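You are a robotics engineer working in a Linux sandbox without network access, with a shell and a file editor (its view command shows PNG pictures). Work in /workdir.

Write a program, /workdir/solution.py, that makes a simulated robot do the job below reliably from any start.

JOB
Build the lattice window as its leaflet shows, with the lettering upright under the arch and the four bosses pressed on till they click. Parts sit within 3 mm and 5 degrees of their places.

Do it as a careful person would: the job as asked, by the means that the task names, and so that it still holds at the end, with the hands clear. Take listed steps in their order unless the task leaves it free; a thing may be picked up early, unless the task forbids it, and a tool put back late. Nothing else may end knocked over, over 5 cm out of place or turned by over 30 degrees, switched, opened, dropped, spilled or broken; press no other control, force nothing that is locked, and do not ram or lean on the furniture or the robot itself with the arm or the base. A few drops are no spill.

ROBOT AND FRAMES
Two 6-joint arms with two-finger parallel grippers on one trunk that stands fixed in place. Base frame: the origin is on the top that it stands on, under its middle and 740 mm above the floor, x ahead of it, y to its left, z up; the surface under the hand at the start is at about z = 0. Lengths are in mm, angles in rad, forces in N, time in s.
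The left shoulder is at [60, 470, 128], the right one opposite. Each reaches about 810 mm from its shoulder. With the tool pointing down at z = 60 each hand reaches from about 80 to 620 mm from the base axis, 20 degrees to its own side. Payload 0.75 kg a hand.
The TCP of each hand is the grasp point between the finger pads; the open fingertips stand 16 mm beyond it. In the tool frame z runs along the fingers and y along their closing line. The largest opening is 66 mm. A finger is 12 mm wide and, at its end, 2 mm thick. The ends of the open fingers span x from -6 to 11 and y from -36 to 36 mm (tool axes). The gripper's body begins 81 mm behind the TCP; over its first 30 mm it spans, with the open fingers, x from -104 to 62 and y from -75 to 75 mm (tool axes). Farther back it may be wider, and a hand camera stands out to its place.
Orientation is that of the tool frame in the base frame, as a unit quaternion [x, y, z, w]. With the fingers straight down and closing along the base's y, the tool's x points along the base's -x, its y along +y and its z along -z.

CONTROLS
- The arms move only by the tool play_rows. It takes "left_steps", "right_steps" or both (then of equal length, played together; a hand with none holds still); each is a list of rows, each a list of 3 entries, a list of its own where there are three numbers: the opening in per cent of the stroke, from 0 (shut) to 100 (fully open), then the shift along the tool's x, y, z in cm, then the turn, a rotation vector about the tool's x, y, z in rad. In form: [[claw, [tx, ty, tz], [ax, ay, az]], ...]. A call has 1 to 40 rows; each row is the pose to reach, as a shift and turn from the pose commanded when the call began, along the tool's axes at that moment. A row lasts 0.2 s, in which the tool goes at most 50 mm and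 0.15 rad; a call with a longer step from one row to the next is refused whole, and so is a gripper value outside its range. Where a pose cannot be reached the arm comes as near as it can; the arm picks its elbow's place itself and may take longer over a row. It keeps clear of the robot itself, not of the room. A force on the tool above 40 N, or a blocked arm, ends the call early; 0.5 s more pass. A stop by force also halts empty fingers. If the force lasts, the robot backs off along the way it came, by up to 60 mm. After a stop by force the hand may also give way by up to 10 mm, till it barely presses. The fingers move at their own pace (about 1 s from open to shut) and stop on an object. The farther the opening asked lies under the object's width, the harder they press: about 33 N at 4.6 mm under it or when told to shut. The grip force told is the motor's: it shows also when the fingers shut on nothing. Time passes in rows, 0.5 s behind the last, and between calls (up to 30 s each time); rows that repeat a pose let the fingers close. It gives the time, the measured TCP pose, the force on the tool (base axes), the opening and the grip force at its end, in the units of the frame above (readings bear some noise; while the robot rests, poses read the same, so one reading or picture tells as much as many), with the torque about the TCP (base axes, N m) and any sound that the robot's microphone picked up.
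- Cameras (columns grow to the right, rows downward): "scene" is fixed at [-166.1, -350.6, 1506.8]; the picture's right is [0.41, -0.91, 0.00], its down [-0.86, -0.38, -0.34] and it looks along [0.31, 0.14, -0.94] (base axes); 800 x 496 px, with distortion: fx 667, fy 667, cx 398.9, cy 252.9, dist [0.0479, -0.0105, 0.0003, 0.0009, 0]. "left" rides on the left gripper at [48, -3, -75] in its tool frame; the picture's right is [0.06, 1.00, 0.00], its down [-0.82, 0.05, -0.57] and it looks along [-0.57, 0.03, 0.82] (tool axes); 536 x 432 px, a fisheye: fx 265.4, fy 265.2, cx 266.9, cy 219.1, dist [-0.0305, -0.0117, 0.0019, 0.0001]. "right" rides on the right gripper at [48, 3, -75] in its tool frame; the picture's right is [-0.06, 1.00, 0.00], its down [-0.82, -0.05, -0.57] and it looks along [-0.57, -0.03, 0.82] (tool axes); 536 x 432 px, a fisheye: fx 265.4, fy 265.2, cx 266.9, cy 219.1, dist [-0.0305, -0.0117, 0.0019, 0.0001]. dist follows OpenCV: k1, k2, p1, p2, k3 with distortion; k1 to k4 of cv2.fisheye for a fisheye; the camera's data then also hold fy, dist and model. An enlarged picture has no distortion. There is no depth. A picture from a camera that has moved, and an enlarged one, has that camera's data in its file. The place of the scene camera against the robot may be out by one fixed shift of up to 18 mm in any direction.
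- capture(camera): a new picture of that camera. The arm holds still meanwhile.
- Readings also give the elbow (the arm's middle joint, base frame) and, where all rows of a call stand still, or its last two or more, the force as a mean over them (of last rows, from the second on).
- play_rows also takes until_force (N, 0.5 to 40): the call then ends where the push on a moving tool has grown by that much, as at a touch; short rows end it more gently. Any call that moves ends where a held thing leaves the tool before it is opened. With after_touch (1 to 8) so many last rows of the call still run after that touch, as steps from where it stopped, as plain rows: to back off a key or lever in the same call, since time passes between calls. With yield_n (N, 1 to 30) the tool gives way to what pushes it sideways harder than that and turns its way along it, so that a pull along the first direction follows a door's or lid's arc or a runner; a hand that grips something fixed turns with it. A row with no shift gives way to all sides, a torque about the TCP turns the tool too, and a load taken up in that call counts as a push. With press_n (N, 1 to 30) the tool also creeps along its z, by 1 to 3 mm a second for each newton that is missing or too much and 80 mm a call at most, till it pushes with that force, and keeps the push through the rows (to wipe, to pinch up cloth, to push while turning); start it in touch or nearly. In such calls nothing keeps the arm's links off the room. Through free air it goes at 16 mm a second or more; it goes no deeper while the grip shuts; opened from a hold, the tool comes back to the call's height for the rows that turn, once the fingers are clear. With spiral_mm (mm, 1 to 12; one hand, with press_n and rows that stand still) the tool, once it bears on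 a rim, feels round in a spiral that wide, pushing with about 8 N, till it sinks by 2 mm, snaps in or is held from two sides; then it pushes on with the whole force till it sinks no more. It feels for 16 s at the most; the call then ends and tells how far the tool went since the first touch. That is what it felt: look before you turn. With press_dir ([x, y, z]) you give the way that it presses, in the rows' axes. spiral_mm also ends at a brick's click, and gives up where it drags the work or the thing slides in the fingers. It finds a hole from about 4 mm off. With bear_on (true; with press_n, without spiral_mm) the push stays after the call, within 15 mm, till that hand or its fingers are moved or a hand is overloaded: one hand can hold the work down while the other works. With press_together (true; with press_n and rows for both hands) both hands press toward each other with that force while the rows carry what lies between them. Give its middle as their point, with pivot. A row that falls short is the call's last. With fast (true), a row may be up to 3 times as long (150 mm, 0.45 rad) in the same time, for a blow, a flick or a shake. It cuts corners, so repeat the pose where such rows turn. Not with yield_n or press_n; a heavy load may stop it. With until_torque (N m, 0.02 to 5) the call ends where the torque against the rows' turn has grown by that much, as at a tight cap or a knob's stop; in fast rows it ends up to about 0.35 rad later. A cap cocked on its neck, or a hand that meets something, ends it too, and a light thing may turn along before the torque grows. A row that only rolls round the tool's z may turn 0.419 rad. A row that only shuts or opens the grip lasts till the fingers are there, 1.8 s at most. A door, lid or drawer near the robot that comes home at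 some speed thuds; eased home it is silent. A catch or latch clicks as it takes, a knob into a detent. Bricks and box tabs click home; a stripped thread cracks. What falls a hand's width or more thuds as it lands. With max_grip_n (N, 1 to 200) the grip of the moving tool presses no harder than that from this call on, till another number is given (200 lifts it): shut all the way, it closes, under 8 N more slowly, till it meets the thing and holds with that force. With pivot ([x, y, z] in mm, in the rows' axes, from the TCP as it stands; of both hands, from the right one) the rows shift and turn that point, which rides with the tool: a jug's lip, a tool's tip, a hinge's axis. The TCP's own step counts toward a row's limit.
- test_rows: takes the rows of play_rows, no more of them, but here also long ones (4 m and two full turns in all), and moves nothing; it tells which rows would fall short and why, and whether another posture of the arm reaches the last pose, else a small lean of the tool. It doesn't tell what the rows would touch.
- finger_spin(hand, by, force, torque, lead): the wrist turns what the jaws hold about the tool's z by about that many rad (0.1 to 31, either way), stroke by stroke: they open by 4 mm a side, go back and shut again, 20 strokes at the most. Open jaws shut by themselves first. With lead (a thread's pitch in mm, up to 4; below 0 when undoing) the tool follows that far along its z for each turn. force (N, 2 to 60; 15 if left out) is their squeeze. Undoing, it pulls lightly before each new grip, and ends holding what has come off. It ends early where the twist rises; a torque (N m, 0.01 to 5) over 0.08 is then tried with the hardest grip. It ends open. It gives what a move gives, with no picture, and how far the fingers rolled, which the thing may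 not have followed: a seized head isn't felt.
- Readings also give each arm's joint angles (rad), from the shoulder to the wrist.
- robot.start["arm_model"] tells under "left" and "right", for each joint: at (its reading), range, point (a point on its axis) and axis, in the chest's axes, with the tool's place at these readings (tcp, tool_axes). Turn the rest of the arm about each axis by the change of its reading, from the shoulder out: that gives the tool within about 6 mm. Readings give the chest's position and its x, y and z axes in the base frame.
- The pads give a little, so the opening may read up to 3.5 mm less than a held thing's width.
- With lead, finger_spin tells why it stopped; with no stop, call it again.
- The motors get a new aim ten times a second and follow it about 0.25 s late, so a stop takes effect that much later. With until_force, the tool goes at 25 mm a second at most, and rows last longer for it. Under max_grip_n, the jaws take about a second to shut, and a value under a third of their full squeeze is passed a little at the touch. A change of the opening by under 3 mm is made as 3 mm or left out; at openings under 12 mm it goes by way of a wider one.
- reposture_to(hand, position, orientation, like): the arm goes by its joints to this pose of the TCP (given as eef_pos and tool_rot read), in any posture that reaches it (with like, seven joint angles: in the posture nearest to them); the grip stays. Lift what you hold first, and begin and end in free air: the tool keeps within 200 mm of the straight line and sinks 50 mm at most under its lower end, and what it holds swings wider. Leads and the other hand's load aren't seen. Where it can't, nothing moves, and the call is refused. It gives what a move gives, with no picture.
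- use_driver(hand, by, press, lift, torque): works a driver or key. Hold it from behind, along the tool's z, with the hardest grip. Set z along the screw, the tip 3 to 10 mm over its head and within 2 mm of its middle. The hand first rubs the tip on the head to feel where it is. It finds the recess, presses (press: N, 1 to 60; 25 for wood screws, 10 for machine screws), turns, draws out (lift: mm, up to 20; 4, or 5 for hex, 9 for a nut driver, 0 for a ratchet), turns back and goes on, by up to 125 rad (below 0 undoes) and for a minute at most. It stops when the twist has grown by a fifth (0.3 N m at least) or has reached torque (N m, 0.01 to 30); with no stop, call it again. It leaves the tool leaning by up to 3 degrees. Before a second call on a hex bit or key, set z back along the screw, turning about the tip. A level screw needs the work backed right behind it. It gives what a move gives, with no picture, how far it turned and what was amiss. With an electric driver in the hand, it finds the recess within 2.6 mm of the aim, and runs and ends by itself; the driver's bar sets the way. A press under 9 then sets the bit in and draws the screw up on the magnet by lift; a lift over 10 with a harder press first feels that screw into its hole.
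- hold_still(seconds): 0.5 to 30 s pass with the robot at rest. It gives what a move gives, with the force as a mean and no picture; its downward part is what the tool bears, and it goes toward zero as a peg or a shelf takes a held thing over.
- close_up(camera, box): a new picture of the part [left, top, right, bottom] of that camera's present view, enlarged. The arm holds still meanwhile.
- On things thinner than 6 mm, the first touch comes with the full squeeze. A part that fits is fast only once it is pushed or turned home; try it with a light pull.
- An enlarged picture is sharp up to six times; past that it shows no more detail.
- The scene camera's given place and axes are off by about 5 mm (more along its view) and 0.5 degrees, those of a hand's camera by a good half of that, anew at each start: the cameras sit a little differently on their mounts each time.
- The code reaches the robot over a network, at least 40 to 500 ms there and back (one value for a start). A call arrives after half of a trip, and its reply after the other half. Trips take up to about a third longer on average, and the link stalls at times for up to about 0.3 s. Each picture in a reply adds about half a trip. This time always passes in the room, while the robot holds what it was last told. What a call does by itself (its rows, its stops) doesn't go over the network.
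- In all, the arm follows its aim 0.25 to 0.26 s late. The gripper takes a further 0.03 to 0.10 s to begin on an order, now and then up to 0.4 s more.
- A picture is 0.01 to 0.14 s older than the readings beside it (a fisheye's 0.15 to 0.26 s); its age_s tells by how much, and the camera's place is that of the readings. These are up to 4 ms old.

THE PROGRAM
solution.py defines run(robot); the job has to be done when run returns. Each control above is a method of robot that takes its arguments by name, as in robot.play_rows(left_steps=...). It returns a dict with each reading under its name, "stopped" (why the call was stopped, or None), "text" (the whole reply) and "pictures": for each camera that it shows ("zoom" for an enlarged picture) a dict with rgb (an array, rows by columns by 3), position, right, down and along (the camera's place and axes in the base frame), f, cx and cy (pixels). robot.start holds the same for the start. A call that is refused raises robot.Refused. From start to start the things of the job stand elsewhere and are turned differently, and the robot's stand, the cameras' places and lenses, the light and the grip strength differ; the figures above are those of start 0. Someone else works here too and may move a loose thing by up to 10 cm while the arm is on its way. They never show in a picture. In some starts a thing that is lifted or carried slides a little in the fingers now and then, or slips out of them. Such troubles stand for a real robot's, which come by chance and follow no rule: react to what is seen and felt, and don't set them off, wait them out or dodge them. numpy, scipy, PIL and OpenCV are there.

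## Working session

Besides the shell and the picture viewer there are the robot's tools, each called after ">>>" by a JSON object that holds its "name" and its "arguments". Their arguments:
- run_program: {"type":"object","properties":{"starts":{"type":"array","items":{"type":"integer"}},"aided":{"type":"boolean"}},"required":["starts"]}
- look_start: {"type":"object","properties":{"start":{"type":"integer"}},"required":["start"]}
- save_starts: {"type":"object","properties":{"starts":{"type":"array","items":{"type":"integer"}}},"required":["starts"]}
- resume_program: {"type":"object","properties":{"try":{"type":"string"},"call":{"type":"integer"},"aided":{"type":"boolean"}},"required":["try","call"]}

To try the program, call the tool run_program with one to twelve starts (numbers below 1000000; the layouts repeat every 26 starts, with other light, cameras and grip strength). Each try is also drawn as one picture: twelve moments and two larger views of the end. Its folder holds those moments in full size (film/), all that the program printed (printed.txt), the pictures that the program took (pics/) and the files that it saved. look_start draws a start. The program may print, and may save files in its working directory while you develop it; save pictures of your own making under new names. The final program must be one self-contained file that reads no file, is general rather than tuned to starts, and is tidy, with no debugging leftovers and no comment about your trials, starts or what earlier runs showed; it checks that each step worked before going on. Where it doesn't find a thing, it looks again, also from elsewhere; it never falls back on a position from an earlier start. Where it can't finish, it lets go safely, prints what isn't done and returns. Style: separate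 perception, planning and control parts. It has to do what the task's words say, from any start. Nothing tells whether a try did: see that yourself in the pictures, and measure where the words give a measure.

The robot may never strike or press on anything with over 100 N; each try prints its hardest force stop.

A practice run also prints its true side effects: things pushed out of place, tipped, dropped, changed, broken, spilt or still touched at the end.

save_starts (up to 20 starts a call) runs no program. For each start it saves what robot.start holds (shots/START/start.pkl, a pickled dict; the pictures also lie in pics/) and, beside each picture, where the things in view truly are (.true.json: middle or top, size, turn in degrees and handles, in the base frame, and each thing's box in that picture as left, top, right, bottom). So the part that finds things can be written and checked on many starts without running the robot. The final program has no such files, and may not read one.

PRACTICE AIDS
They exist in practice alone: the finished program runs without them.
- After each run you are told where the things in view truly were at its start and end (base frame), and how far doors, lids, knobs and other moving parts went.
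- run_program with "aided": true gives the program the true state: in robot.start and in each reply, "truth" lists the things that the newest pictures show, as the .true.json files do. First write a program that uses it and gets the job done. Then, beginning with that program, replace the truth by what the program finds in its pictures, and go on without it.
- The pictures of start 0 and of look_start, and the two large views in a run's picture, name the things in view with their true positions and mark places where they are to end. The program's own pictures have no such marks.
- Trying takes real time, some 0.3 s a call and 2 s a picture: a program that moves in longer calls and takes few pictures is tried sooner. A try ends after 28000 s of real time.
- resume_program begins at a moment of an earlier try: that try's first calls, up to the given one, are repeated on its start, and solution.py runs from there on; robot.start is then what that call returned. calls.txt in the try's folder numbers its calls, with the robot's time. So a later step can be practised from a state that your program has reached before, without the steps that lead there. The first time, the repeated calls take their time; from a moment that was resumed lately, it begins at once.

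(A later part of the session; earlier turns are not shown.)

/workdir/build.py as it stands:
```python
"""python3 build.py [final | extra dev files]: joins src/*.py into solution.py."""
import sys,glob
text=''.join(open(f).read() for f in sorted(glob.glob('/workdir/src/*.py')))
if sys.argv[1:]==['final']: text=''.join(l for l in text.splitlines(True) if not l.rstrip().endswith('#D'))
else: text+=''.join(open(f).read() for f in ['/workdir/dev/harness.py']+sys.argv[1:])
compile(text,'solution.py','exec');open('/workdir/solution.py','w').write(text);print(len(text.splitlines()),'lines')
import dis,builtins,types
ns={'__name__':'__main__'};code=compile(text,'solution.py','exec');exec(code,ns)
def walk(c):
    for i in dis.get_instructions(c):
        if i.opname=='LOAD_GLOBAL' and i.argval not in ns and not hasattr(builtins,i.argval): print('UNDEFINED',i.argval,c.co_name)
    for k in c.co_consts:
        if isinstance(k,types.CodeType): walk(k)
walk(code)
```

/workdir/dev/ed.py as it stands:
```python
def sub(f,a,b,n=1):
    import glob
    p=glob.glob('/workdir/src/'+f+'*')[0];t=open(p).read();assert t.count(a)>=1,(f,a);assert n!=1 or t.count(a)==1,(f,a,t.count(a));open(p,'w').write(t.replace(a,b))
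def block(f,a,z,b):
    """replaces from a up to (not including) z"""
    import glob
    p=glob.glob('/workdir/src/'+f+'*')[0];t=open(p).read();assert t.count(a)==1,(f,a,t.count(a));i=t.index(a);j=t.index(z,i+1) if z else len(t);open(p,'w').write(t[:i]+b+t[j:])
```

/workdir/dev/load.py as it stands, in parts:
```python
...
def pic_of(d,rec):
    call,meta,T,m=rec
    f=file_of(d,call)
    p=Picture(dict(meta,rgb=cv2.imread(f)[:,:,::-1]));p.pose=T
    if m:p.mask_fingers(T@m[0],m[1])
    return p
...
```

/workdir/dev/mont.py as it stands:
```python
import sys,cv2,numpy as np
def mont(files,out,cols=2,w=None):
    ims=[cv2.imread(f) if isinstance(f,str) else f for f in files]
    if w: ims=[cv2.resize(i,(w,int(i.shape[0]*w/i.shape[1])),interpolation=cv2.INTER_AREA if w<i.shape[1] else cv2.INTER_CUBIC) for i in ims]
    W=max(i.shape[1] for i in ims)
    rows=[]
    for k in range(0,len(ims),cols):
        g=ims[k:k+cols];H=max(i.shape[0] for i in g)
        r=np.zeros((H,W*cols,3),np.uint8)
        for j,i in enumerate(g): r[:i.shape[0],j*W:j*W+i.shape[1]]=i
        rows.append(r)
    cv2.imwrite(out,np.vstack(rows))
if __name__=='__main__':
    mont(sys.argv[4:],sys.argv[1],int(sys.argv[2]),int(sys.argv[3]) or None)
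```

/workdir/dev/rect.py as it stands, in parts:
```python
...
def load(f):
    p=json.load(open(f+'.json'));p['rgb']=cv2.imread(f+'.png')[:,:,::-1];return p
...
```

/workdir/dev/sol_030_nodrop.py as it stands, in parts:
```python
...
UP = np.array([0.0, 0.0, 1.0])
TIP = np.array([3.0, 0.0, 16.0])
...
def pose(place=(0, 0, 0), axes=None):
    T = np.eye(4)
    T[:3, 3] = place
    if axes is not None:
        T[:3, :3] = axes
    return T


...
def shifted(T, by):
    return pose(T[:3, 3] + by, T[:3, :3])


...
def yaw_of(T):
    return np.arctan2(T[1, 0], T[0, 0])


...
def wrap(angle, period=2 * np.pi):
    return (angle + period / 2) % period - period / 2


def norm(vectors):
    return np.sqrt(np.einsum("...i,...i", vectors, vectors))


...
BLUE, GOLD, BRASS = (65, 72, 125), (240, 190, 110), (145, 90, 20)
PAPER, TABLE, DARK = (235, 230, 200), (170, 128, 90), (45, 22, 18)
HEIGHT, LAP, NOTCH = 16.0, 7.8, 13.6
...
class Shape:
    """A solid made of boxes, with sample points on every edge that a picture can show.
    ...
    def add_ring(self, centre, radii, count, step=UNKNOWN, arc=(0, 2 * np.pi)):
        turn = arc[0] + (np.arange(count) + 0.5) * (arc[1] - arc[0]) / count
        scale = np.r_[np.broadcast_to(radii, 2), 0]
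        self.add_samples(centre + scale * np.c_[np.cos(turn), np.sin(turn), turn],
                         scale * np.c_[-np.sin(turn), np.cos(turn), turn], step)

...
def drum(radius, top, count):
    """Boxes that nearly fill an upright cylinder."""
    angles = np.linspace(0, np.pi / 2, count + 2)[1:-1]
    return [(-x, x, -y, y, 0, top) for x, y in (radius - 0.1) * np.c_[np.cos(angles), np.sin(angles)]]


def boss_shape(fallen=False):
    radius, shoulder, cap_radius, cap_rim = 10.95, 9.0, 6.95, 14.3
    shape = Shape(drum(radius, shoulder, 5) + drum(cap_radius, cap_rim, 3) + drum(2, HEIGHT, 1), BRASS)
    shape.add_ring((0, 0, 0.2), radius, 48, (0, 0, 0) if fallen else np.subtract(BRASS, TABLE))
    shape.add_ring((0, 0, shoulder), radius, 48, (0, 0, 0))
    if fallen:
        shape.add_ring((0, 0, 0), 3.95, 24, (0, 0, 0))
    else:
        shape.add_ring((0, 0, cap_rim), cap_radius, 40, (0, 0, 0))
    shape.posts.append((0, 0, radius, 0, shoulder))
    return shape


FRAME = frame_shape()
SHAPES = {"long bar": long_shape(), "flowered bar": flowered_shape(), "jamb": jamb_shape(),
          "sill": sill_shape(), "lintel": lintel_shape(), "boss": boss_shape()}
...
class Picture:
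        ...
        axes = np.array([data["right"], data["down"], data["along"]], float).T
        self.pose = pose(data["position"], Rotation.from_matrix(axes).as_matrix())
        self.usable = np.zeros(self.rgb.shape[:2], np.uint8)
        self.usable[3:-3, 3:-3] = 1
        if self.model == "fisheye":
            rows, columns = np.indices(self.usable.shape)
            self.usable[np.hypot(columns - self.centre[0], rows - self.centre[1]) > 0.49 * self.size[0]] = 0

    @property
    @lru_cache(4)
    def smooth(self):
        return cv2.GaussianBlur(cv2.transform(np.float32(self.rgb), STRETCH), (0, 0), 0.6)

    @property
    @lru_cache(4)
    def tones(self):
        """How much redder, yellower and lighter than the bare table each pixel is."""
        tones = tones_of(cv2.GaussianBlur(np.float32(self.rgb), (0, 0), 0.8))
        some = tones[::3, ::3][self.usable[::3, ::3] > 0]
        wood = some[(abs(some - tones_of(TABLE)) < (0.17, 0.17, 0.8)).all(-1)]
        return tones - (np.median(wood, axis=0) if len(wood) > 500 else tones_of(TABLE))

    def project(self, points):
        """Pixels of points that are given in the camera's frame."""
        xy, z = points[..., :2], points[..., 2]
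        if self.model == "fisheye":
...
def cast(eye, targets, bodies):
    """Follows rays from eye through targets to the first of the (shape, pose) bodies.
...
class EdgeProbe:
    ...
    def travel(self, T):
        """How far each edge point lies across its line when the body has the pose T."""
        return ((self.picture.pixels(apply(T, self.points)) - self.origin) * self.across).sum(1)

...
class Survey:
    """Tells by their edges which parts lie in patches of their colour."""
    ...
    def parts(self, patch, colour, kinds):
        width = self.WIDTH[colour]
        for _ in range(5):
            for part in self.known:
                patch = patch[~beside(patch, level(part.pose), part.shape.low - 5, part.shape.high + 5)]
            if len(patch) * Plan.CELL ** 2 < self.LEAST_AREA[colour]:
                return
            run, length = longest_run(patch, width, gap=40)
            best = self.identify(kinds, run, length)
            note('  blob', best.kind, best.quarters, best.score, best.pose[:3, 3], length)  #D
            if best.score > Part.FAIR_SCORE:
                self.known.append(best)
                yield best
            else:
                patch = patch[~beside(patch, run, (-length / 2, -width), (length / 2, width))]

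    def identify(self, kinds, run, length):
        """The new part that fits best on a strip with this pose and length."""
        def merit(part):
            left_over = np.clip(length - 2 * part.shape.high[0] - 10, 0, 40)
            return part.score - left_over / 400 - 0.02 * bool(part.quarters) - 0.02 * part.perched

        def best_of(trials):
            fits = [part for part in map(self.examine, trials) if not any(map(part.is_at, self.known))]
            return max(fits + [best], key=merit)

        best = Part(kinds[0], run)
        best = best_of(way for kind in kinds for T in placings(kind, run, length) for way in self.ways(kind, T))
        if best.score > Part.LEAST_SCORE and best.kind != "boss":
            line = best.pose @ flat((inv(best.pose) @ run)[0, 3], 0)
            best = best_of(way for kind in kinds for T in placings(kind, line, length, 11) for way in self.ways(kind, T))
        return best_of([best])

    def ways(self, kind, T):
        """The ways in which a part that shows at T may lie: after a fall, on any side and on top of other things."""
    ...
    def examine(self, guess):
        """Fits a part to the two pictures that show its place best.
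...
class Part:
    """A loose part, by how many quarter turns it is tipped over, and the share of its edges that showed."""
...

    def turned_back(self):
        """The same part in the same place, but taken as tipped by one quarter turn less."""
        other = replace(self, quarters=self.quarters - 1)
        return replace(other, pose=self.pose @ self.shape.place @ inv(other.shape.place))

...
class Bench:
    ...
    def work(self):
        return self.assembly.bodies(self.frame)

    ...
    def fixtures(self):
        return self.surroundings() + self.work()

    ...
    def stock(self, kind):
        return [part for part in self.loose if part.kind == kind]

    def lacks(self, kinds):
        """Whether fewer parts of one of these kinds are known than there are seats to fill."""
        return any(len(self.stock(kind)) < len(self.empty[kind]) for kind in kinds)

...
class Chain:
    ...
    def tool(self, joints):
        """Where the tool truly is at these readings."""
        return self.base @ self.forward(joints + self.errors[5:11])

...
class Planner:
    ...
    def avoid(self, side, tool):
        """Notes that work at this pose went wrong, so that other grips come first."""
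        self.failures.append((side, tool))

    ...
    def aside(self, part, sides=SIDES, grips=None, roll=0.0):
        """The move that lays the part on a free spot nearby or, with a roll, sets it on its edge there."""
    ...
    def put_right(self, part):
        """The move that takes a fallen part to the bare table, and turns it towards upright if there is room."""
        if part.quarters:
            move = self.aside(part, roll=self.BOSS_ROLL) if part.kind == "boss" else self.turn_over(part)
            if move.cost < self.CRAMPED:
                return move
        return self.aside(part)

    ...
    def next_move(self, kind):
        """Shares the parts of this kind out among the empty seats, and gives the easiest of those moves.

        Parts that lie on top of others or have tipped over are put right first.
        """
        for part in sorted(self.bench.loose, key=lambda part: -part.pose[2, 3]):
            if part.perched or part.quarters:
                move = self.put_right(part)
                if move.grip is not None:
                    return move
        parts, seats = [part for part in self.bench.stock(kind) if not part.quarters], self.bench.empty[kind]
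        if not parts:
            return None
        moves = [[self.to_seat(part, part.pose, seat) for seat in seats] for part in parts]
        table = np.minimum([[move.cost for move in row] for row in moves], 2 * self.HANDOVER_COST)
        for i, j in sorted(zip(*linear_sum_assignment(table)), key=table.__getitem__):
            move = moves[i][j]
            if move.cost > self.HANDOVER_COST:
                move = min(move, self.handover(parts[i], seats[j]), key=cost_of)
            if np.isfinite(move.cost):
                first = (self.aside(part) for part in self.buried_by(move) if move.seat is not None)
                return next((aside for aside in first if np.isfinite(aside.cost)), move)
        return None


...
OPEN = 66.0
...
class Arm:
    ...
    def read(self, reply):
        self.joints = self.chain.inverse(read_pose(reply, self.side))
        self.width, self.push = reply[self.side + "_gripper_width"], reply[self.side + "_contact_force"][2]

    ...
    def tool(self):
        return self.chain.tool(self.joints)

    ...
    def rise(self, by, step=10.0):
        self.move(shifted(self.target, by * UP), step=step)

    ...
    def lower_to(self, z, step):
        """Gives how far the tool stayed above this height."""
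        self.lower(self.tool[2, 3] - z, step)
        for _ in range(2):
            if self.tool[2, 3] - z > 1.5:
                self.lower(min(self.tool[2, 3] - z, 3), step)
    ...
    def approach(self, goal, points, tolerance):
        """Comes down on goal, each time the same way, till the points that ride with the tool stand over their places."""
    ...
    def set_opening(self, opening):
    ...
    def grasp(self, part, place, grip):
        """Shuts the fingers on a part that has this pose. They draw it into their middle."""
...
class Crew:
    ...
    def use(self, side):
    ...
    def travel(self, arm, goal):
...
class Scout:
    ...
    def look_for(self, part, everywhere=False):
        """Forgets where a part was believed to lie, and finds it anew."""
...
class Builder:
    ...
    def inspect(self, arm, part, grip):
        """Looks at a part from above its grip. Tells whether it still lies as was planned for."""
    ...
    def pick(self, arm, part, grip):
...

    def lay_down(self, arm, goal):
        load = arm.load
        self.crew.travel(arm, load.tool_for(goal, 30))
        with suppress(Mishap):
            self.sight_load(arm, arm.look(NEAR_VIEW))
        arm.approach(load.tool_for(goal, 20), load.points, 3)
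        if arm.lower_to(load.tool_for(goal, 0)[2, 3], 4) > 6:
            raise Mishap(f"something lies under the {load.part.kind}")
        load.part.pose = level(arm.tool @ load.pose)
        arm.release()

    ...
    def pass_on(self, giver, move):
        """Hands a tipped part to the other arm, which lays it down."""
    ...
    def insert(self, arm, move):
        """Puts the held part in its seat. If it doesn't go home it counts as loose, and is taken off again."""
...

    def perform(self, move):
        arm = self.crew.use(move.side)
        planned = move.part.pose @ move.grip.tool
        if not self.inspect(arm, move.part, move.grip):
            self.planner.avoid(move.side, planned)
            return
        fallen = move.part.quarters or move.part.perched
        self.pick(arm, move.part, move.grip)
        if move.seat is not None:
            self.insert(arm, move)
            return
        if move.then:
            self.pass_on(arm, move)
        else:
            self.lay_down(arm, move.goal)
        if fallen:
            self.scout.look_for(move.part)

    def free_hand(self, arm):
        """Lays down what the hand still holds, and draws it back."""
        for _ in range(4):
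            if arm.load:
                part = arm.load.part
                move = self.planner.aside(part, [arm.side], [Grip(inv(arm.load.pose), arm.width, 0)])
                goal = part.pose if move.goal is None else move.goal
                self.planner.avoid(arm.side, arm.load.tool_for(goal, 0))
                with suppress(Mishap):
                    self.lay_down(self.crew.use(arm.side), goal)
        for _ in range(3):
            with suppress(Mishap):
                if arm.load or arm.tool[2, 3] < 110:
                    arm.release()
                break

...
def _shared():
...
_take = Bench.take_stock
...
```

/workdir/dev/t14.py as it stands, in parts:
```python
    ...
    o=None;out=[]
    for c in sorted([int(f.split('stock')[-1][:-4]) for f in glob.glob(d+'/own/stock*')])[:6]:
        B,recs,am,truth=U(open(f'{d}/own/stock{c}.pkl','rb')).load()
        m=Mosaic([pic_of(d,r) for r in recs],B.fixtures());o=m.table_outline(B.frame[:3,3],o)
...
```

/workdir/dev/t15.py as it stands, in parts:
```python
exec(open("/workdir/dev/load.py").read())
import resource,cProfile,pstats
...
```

View /workdir/dev/a.jpg

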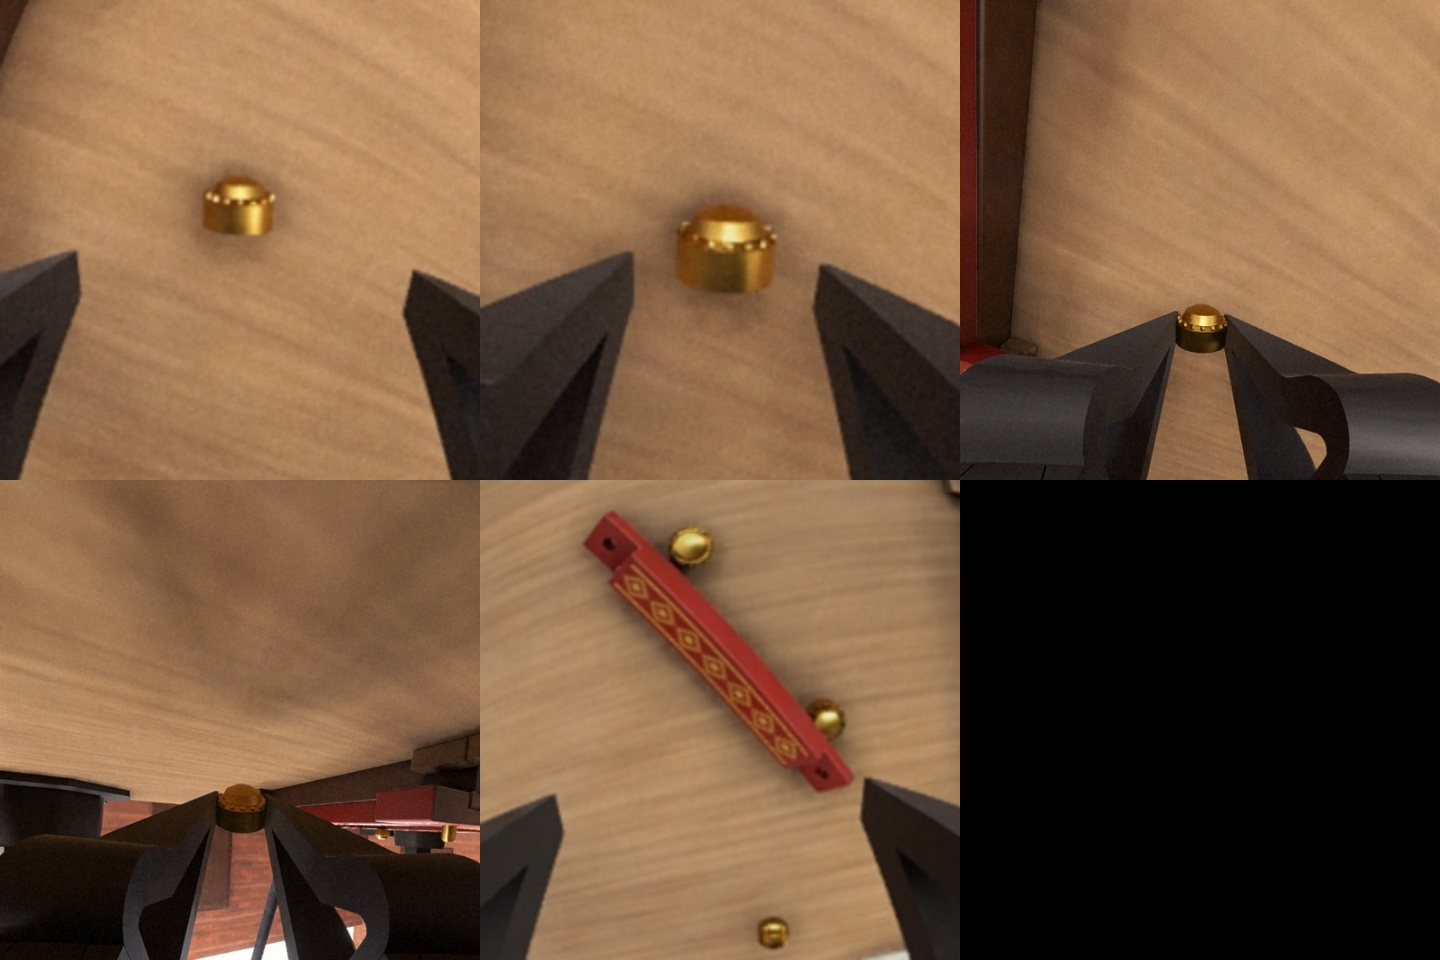

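```bash
cd /workdir/dev; cat > ps.py <<'E'
"""ps.py RUNS: press statistics"""
import glob,sys,re,numpy as np
for f in sorted(sum((glob.glob('/workdir/runs/%s*/notes.txt'%a) for a in sys.argv[1:]),[])):
    out=[];cur=[];snap=False
    for l in open(f):
        w=l.split()
        if len(w)<2: continue
        if w[1]=='press': cur.append([float(x) for x in re.findall(r'-?\d+\.\d*',l)])
        elif w[1]=='TEXT':
            if 'snap' in l: snap=True
            if 'force' in l: out.append('F')
        elif cur:
            a=np.array(cur);out.append('%d%s(%.0f)'%(len(a),'' if snap else 'x',a[:,5].max()));cur=[];snap=False
        elif w[1]=='MOVE': snap=False
    print(f[14:-10].replace('start',''),*out)
E
python3 ps.py 027 028 029 030; awk '$1>=1178 && $1<=1204 && $2=="press"' ../runs/030_start1000/notes.txt | cut -c12- | paste - - 
```

```text
027_38 8(24) 6(23) F 22x(22) F 20x(23) F 26x(23)
027_41 9(19) 7(20) 6(23)
027_45
027_46 8(20) 6(13) 5(15)
027_47 6(17) 9(26)
027_48 9(20) 5(18) F 23x(22) F 22x(22) 22(25)
027_49
027_51
028_45 7(21) 8(20) 6(17)
028_47
028_49 6(15) 6(17)
028_51 8(23) 6(17) 23(22)
029_52 10(23) 9(22) 6(20)
029_53
029_54 7(18) 6(13) 5(14)
029_55 8(21) 7(26)
029_56 7(18) 7(21) 8(18)
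029_57 8(19) 8(21)
029_58
029_59 7(17) 7(20) 6(18)
029_60 6(19) 7(19) 6(16)
029_61 25(22) 6(21) 25x(23) 9(23)
029_62 8(20) 20(24) 7(21)
029_63 7(17) 8(21)
030_1000 7(18) F 21x(22) F 25x(22) 24x(22)
030_1001 6(17) 6(17)
030_1002 9(21) 7(20) 7(20)
030_1003 5(15)
030_1004
030_1005 9(23) 7(22) 22(23)
s [-0. -0.4 6.7] [2.8, 2.9, 6.0]	s [-0.7 -1.6 2.4] [-11.1, -16.9, 0.5]
s [-0.5 -1.4 2.4] [-4.5, -9.7, 4.4]	s [-0.3 -1.1 2.6] [1.7, 0.1, 8.7]
s [-0.1 -0. 2.1] [5.5, 6.0, 17.8]	s [ 0. -0. 2.] [3.1, 3.1, 17.7]
s [0.3 0.4 2. ] [4.0, 5.8, 21.5]	s [0.4 0.5 2. ] [2.9, 4.7, 22.3]
s [0.4 0.5 2. ] [2.9, 4.7, 22.3]	s [0.3 0.4 2. ] [-18.1, -24.6, 10.2]
s [0.4 0.4 2. ] [-18.3, -27.2, 10.3]	s [0.5 0.4 2.2] [6.6, 6.9, 12.6]
s [0.2 0.5 2.5] [8.0, 9.9, 7.5]	s [ 0.5 -0.5 2.4] [9.2, 15.5, 8.9]
s [0.6 0.5 2.2] [-0.2, 1.5, 17.5]	s [0.7 0.4 2.1] [-19.3, -26.7, 12.0]
s [0.7 0.5 2.1] [-12.9, -20.5, 15.0]	s [0.5 0.6 2.5] [8.9, 11.8, 9.7]
s [0.3 0.5 2.5] [10.0, 14.4, 9.6]	s [0.5 0.6 2.3] [-7.2, -6.8, 9.9]
s [0.8 0.6 2.2] [-18.7, -24.3, 13.7]	
```

```bash
cd /workdir/dev; cat > t16.py <<'E'
"""boss hypotheses on recorded fallen bosses"""
exec(open("/workdir/dev/load.py").read())
sh=_shared();fit_pose=_fit
class U(pickle.Unpickler):
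    def persistent_load(s,k): return sh[k]
n=0
for d in sorted(sum((glob.glob('/workdir/runs/%s*'%a) for a in sys.argv[2:]),[])):
  last=None
  for c in sorted([int(f.split('stock')[-1][:-4]) for f in glob.glob(d+'/own/stock*')]):
    try: B,recs,am,truth=U(open(f'{d}/own/stock{c}.pkl','rb')).load()
    except Exception: continue
    if not am or not B.lacks(['boss']): continue
    have=[p.pose for p in B.stock('boss')]+[T for s,T in B.work()[1:] if s is SHAPES['boss']]
    tr=[t for t in truth if 'boss' in t['name'] and min(norm(T[:3,3]+8*UP-t['centre']) for T in have or [np.eye(4)])>22]
    if not tr or not tr[0]['tilt'] or (c>1450 and '1003' in d): continue
    n+=1
    if n%2!=int(sys.argv[1]): continue
    for k in SHAPES:
        if k!='boss': B.empty[k]=[]
    pics=[pic_of(d,r) for r in recs];found=_take(B,pics,True);S=Survey(pics,B.fixtures(),[],[[]]);out=''
    for p in found:
        alts=[S.examine(w) for w in S.ways('boss',p.pose)]
        far=[a for a in alts if a.quarters!=p.quarters or (a.quarters and abs(wrap(yaw_of(a.pose)-yaw_of(p.pose)))>1.2)];a=max(far,key=score_of)
        out+='q%d %.2f yaw %4.0f z %.0f| alt q%d %.2f yaw %4.0f'%(p.quarters,p.score,np.degrees(yaw_of(p.pose)),p.pose[2,3],a.quarters,a.score,np.degrees(yaw_of(a.pose)))
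    print(d[14:].replace('start',''),'%4d'%c,len(recs),'TRUE',tr[0]['tilt'],tr[0]['centre'][2],out,flush=True)
E
cat > both.sh <<'E'
#!/bin/bash
s=$1; shift; (timeout 560 python3 $s 0 "$@" > o0.txt 2>&1 & timeout 560 python3 $s 1 "$@" > o1.txt 2>&1; wait); sort o0.txt o1.txt | tr -d ',' | cut -c1-200
E
chmod +x both.sh; cat > p1.py <<'E'
exec(open('/workdir/dev/ed.py').read())
block('b_kit','def boss_shape','FRAME = frame_shape','''def boss_shape(quarters=0):
    """A boss with those of its edges that show when it is tipped over by so many quarter turns."""
    radius, shoulder, cap_radius, cap_rim = 10.95, 9.0, 6.95, 14.3
    shape = Shape(drum(radius, shoulder, 5) + drum(cap_radius, cap_rim, 3) + drum(2, HEIGHT, 1), BRASS)
    shape.add_ring((0, 0, 0.2), radius, 48, (0, 0, 0) if quarters else np.subtract(BRASS, TABLE))
    shape.add_ring((0, 0, shoulder), radius, 48, (0, 0, 0))
    shape.add_ring((0, 0, cap_rim), cap_radius, 40, (0, 0, 0))
    shape.add_ring((0, 0, 0), 3.95, 24, (0, 0, 0))
    shape.posts.append((0, 0, radius, 0, shoulder))
    return shape


''')
sub('b_kit','boss_shape(quarters=0):\n    """A boss with those of its edges that show when it is tipped over by so many quarter turns."""','boss_shape(fallen=False):')
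sub('b_kit','(0, 0, 0) if quarters else','(0, 0, 0) if fallen else')
E
./both.sh t16.py 021 030 > before.txt; python3 p1.py; ./both.sh t16.py 021 030 | cut -d' ' -f7- | paste before.txt -
```

```text
030_1003 1176 3 TRUE 153 8.0 q2 0.64 yaw  176 z 0| alt q0 0.55 yaw  176	q2 0.64 yaw  176 z 0| alt q0 0.55 yaw  176
030_1003 1182 6 TRUE 153 8.0 q2 0.74 yaw  178 z 0| alt q2 0.58 yaw   52	q2 0.73 yaw  178 z 0| alt q2 0.58 yaw   52
030_1003 1207 3 TRUE 90 11.0 q1 0.73 yaw  -69 z 0| alt q1 0.68 yaw  113	q1 0.72 yaw  -68 z 0| alt q0 0.59 yaw  -68
030_1003 1213 6 TRUE 90 11.0 q1 0.71 yaw  112 z 0| alt q1 0.69 yaw  -69	q1 0.69 yaw  -68 z 0| alt q0 0.48 yaw  -68
030_1003 1241 3 TRUE 153 8.0 q2 0.94 yaw   77 z 0| alt q2 0.65 yaw -138	q2 0.94 yaw   77 z 0| alt q2 0.65 yaw  -61
030_1003 1247 6 TRUE 153 8.0 q2 0.96 yaw   74 z 0| alt q2 0.59 yaw -146	q2 0.96 yaw   74 z 0| alt q2 0.59 yaw -143
030_1003 1272 3 TRUE 90 11.0 q1 0.76 yaw  -69 z 0| alt q1 0.71 yaw  112	q1 0.74 yaw  -68 z 0| alt q0 0.56 yaw  -68
030_1003 1278 6 TRUE 90 11.0 q1 0.67 yaw  113 z 0| alt q1 0.63 yaw  -67	q1 0.66 yaw  -68 z 0| alt q1 0.49 yaw  116
030_1003 1305 3 TRUE 153 8.0 q2 0.93 yaw  120 z 0| alt q2 0.69 yaw  -50	q2 0.93 yaw  120 z 0| alt q2 0.69 yaw  -50
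030_1003 1311 6 TRUE 153 8.0 q2 0.93 yaw  120 z 0| alt q2 0.68 yaw   37	q2 0.93 yaw  120 z 0| alt q2 0.68 yaw   37
030_1003 1336 3 TRUE 90 11.0 q1 0.67 yaw  -68 z 0| alt q1 0.66 yaw  113	q1 0.69 yaw  -68 z 0| alt q0 0.57 yaw  -68
030_1003 1342 6 TRUE 90 11.0 q1 0.62 yaw  113 z 0| alt q1 0.61 yaw  -68	q1 0.63 yaw  -67 z 0| alt q0 0.48 yaw  -67
030_1003 1370 3 TRUE 180 8.0 q2 0.75 yaw   43 z 0| alt q2 0.57 yaw  176	q2 0.75 yaw   43 z 0| alt q2 0.57 yaw  -83
030_1003 1376 6 TRUE 180 8.0 q2 0.73 yaw   28 z 0| alt q2 0.67 yaw  122	q2 0.73 yaw   28 z 0| alt q2 0.67 yaw  122
030_1003 1401 3 TRUE 153 8.0 q2 0.82 yaw -129 z 0| alt q0 0.60 yaw -129	q2 0.82 yaw -134 z 0| alt q0 0.59 yaw -134
030_1003 1407 6 TRUE 153 8.0 q2 0.83 yaw -131 z 0| alt q2 0.50 yaw  -35	q2 0.82 yaw -131 z 0| alt q2 0.50 yaw  -43
030_1003 1432 3 TRUE 90 11.0 q1 0.71 yaw  -67 z 0| alt q1 0.71 yaw  113	q1 0.70 yaw  -67 z 0| alt q0 0.60 yaw  -67
030_1003 1438 6 TRUE 90 11.0 q1 0.70 yaw  113 z 0| alt q1 0.67 yaw  -67	q1 0.68 yaw  -66 z 0| alt q0 0.49 yaw  -66
```

```bash
cd /workdir; cat > dev/p1.py <<'E'
exec(open('/workdir/dev/ed.py').read())
sub('d_scene','''            if best.score > Part.FAIR_SCORE:
                self.known.append(best)
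''','''            if not best.askew or self.may_lean(best, length):
                self.known.append(best)
''')
sub('d_scene','''    def identify(self''','''    def may_lean(self, part, length):
        """Whether a part that fits badly may yet be what lies on a strip of this length, leaning on something."""
        middle = part.pose[:3, 3]
        return (self.ground is not None and part.kind != "boss" and part.score > 0.3
                and abs(length / 2 - part.shape.high[0]) < 15
                and np.isinf(cast(middle + 100 * UP, middle[None], self.fixtures)[0][0]))

    def identify(self''')
sub('d_scene','''    def turned_back(self):''','''    @property
    def askew(self):
        """Whether it fits badly in each of its postures."""
        return self.score < self.FAIR_SCORE

    @property
    def fallen(self):
        return self.perched or self.askew or self.quarters > 0

    def turned_back(self):''')
sub('f_plan','''        if part.quarters:
            move = self.aside(part, roll''','''        if part.quarters and not part.askew:
            move = self.aside(part, roll''')
sub('f_plan','''            if part.perched or part.quarters:
''','''            if part.fallen:
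''')
sub('h_job','''    def lay_down(self''','''    def scoop(self, arm, part, grip):
        """Takes up a part that lies askew with fingers wide open. They turn it flat between them as they shut."""
        tool, arm.opening = part.pose @ grip.tool, min(OPEN, grip.width + 20)
        self.crew.travel(arm, shifted(tool, 40 * UP))
        arm.approach(shifted(tool, 30 * UP), TIP[None], 1.5)
        arm.lower_to(tool[2, 3], 5)
        arm.set_opening(0)
        arm.grasp(part, part.pose, replace(grip, width=max(arm.width, 12)))
        arm.rise(22, 6)

    def lay_down(self''')
block('h_job','    def perform(self','    def free_hand','''    def perform(self, move):
        arm, part = self.crew.use(move.side), move.part
        planned, fallen = part.pose @ move.grip.tool, part.fallen
        if part.askew and move.seat is None:
            self.scoop(arm, part, move.grip)
        elif self.inspect(arm, part, move.grip):
            self.pick(arm, part, move.grip)
        else:
            self.planner.avoid(move.side, planned)
            return
        if move.seat is not None:
            self.insert(arm, move)
            return
        if move.then:
            self.pass_on(arm, move)
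        else:
            self.lay_down(arm, move.goal)
        if fallen:
            self.scout.look_for(part)

''')
E
python3 dev/p1.py; python3 build.py; grep CHECKPOINT runs/030_start1004/notes.txt | tail -2;  cat dev/r2.py
```

```text
2295 lines
677 CHECKPOINT t 1317.40 cpu 198.01
700 CHECKPOINT t 1368.00 cpu 212.62


def tip_over(b, part):
    st = stances_of
    globals()['stances_of'] = lambda p, r: [t @ Tipped(SHAPES[p.kind], p.quarters * np.pi / 2 + r).place @ inv(p.shape.place) for t in turns_of(p.kind)]
    move = b.planner.aside(part, roll=0.9)
    globals()['stances_of'] = st
    return move
def resumed(b):
    try:
        for k in range(3):
            part = min(b.bench.stock('flowered bar'), key=lambda p: (-p.quarters, norm(p.pose[:2, 3] - (300, -182))))
            move = b.planner.put_right(part) if part.quarters else tip_over(b, part)
            note('MOVE', part.quarters, move.side, move.cost, move.goal[:3, 3])
            q = part.quarters
            try:
                b.perform(move)
                if not q: b.scout.look_for(part)
            except Mishap as m:
                note('MISHAP', m); b.recover(move, False)
    finally: b.stand_back()
```

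```bash
cd /workdir && ls runs | tail -20 && wc -l src/*.py
```

```text
028_start49
028_start51
029_start52
029_start53
029_start54
029_start55
029_start56
029_start57
029_start58
029_start59
029_start60
029_start61
029_start62
029_start63
030_start1000
030_start1001
030_start1002
030_start1003
030_start1004
030_start1005
   108 src/a_base.py
   288 src/b_kit.py
   257 src/c_vision.py
   432 src/d_scene.py
   118 src/e_chain.py
   314 src/f_plan.py
   226 src/g_arm.py
   444 src/h_job.py
  2187 total
```

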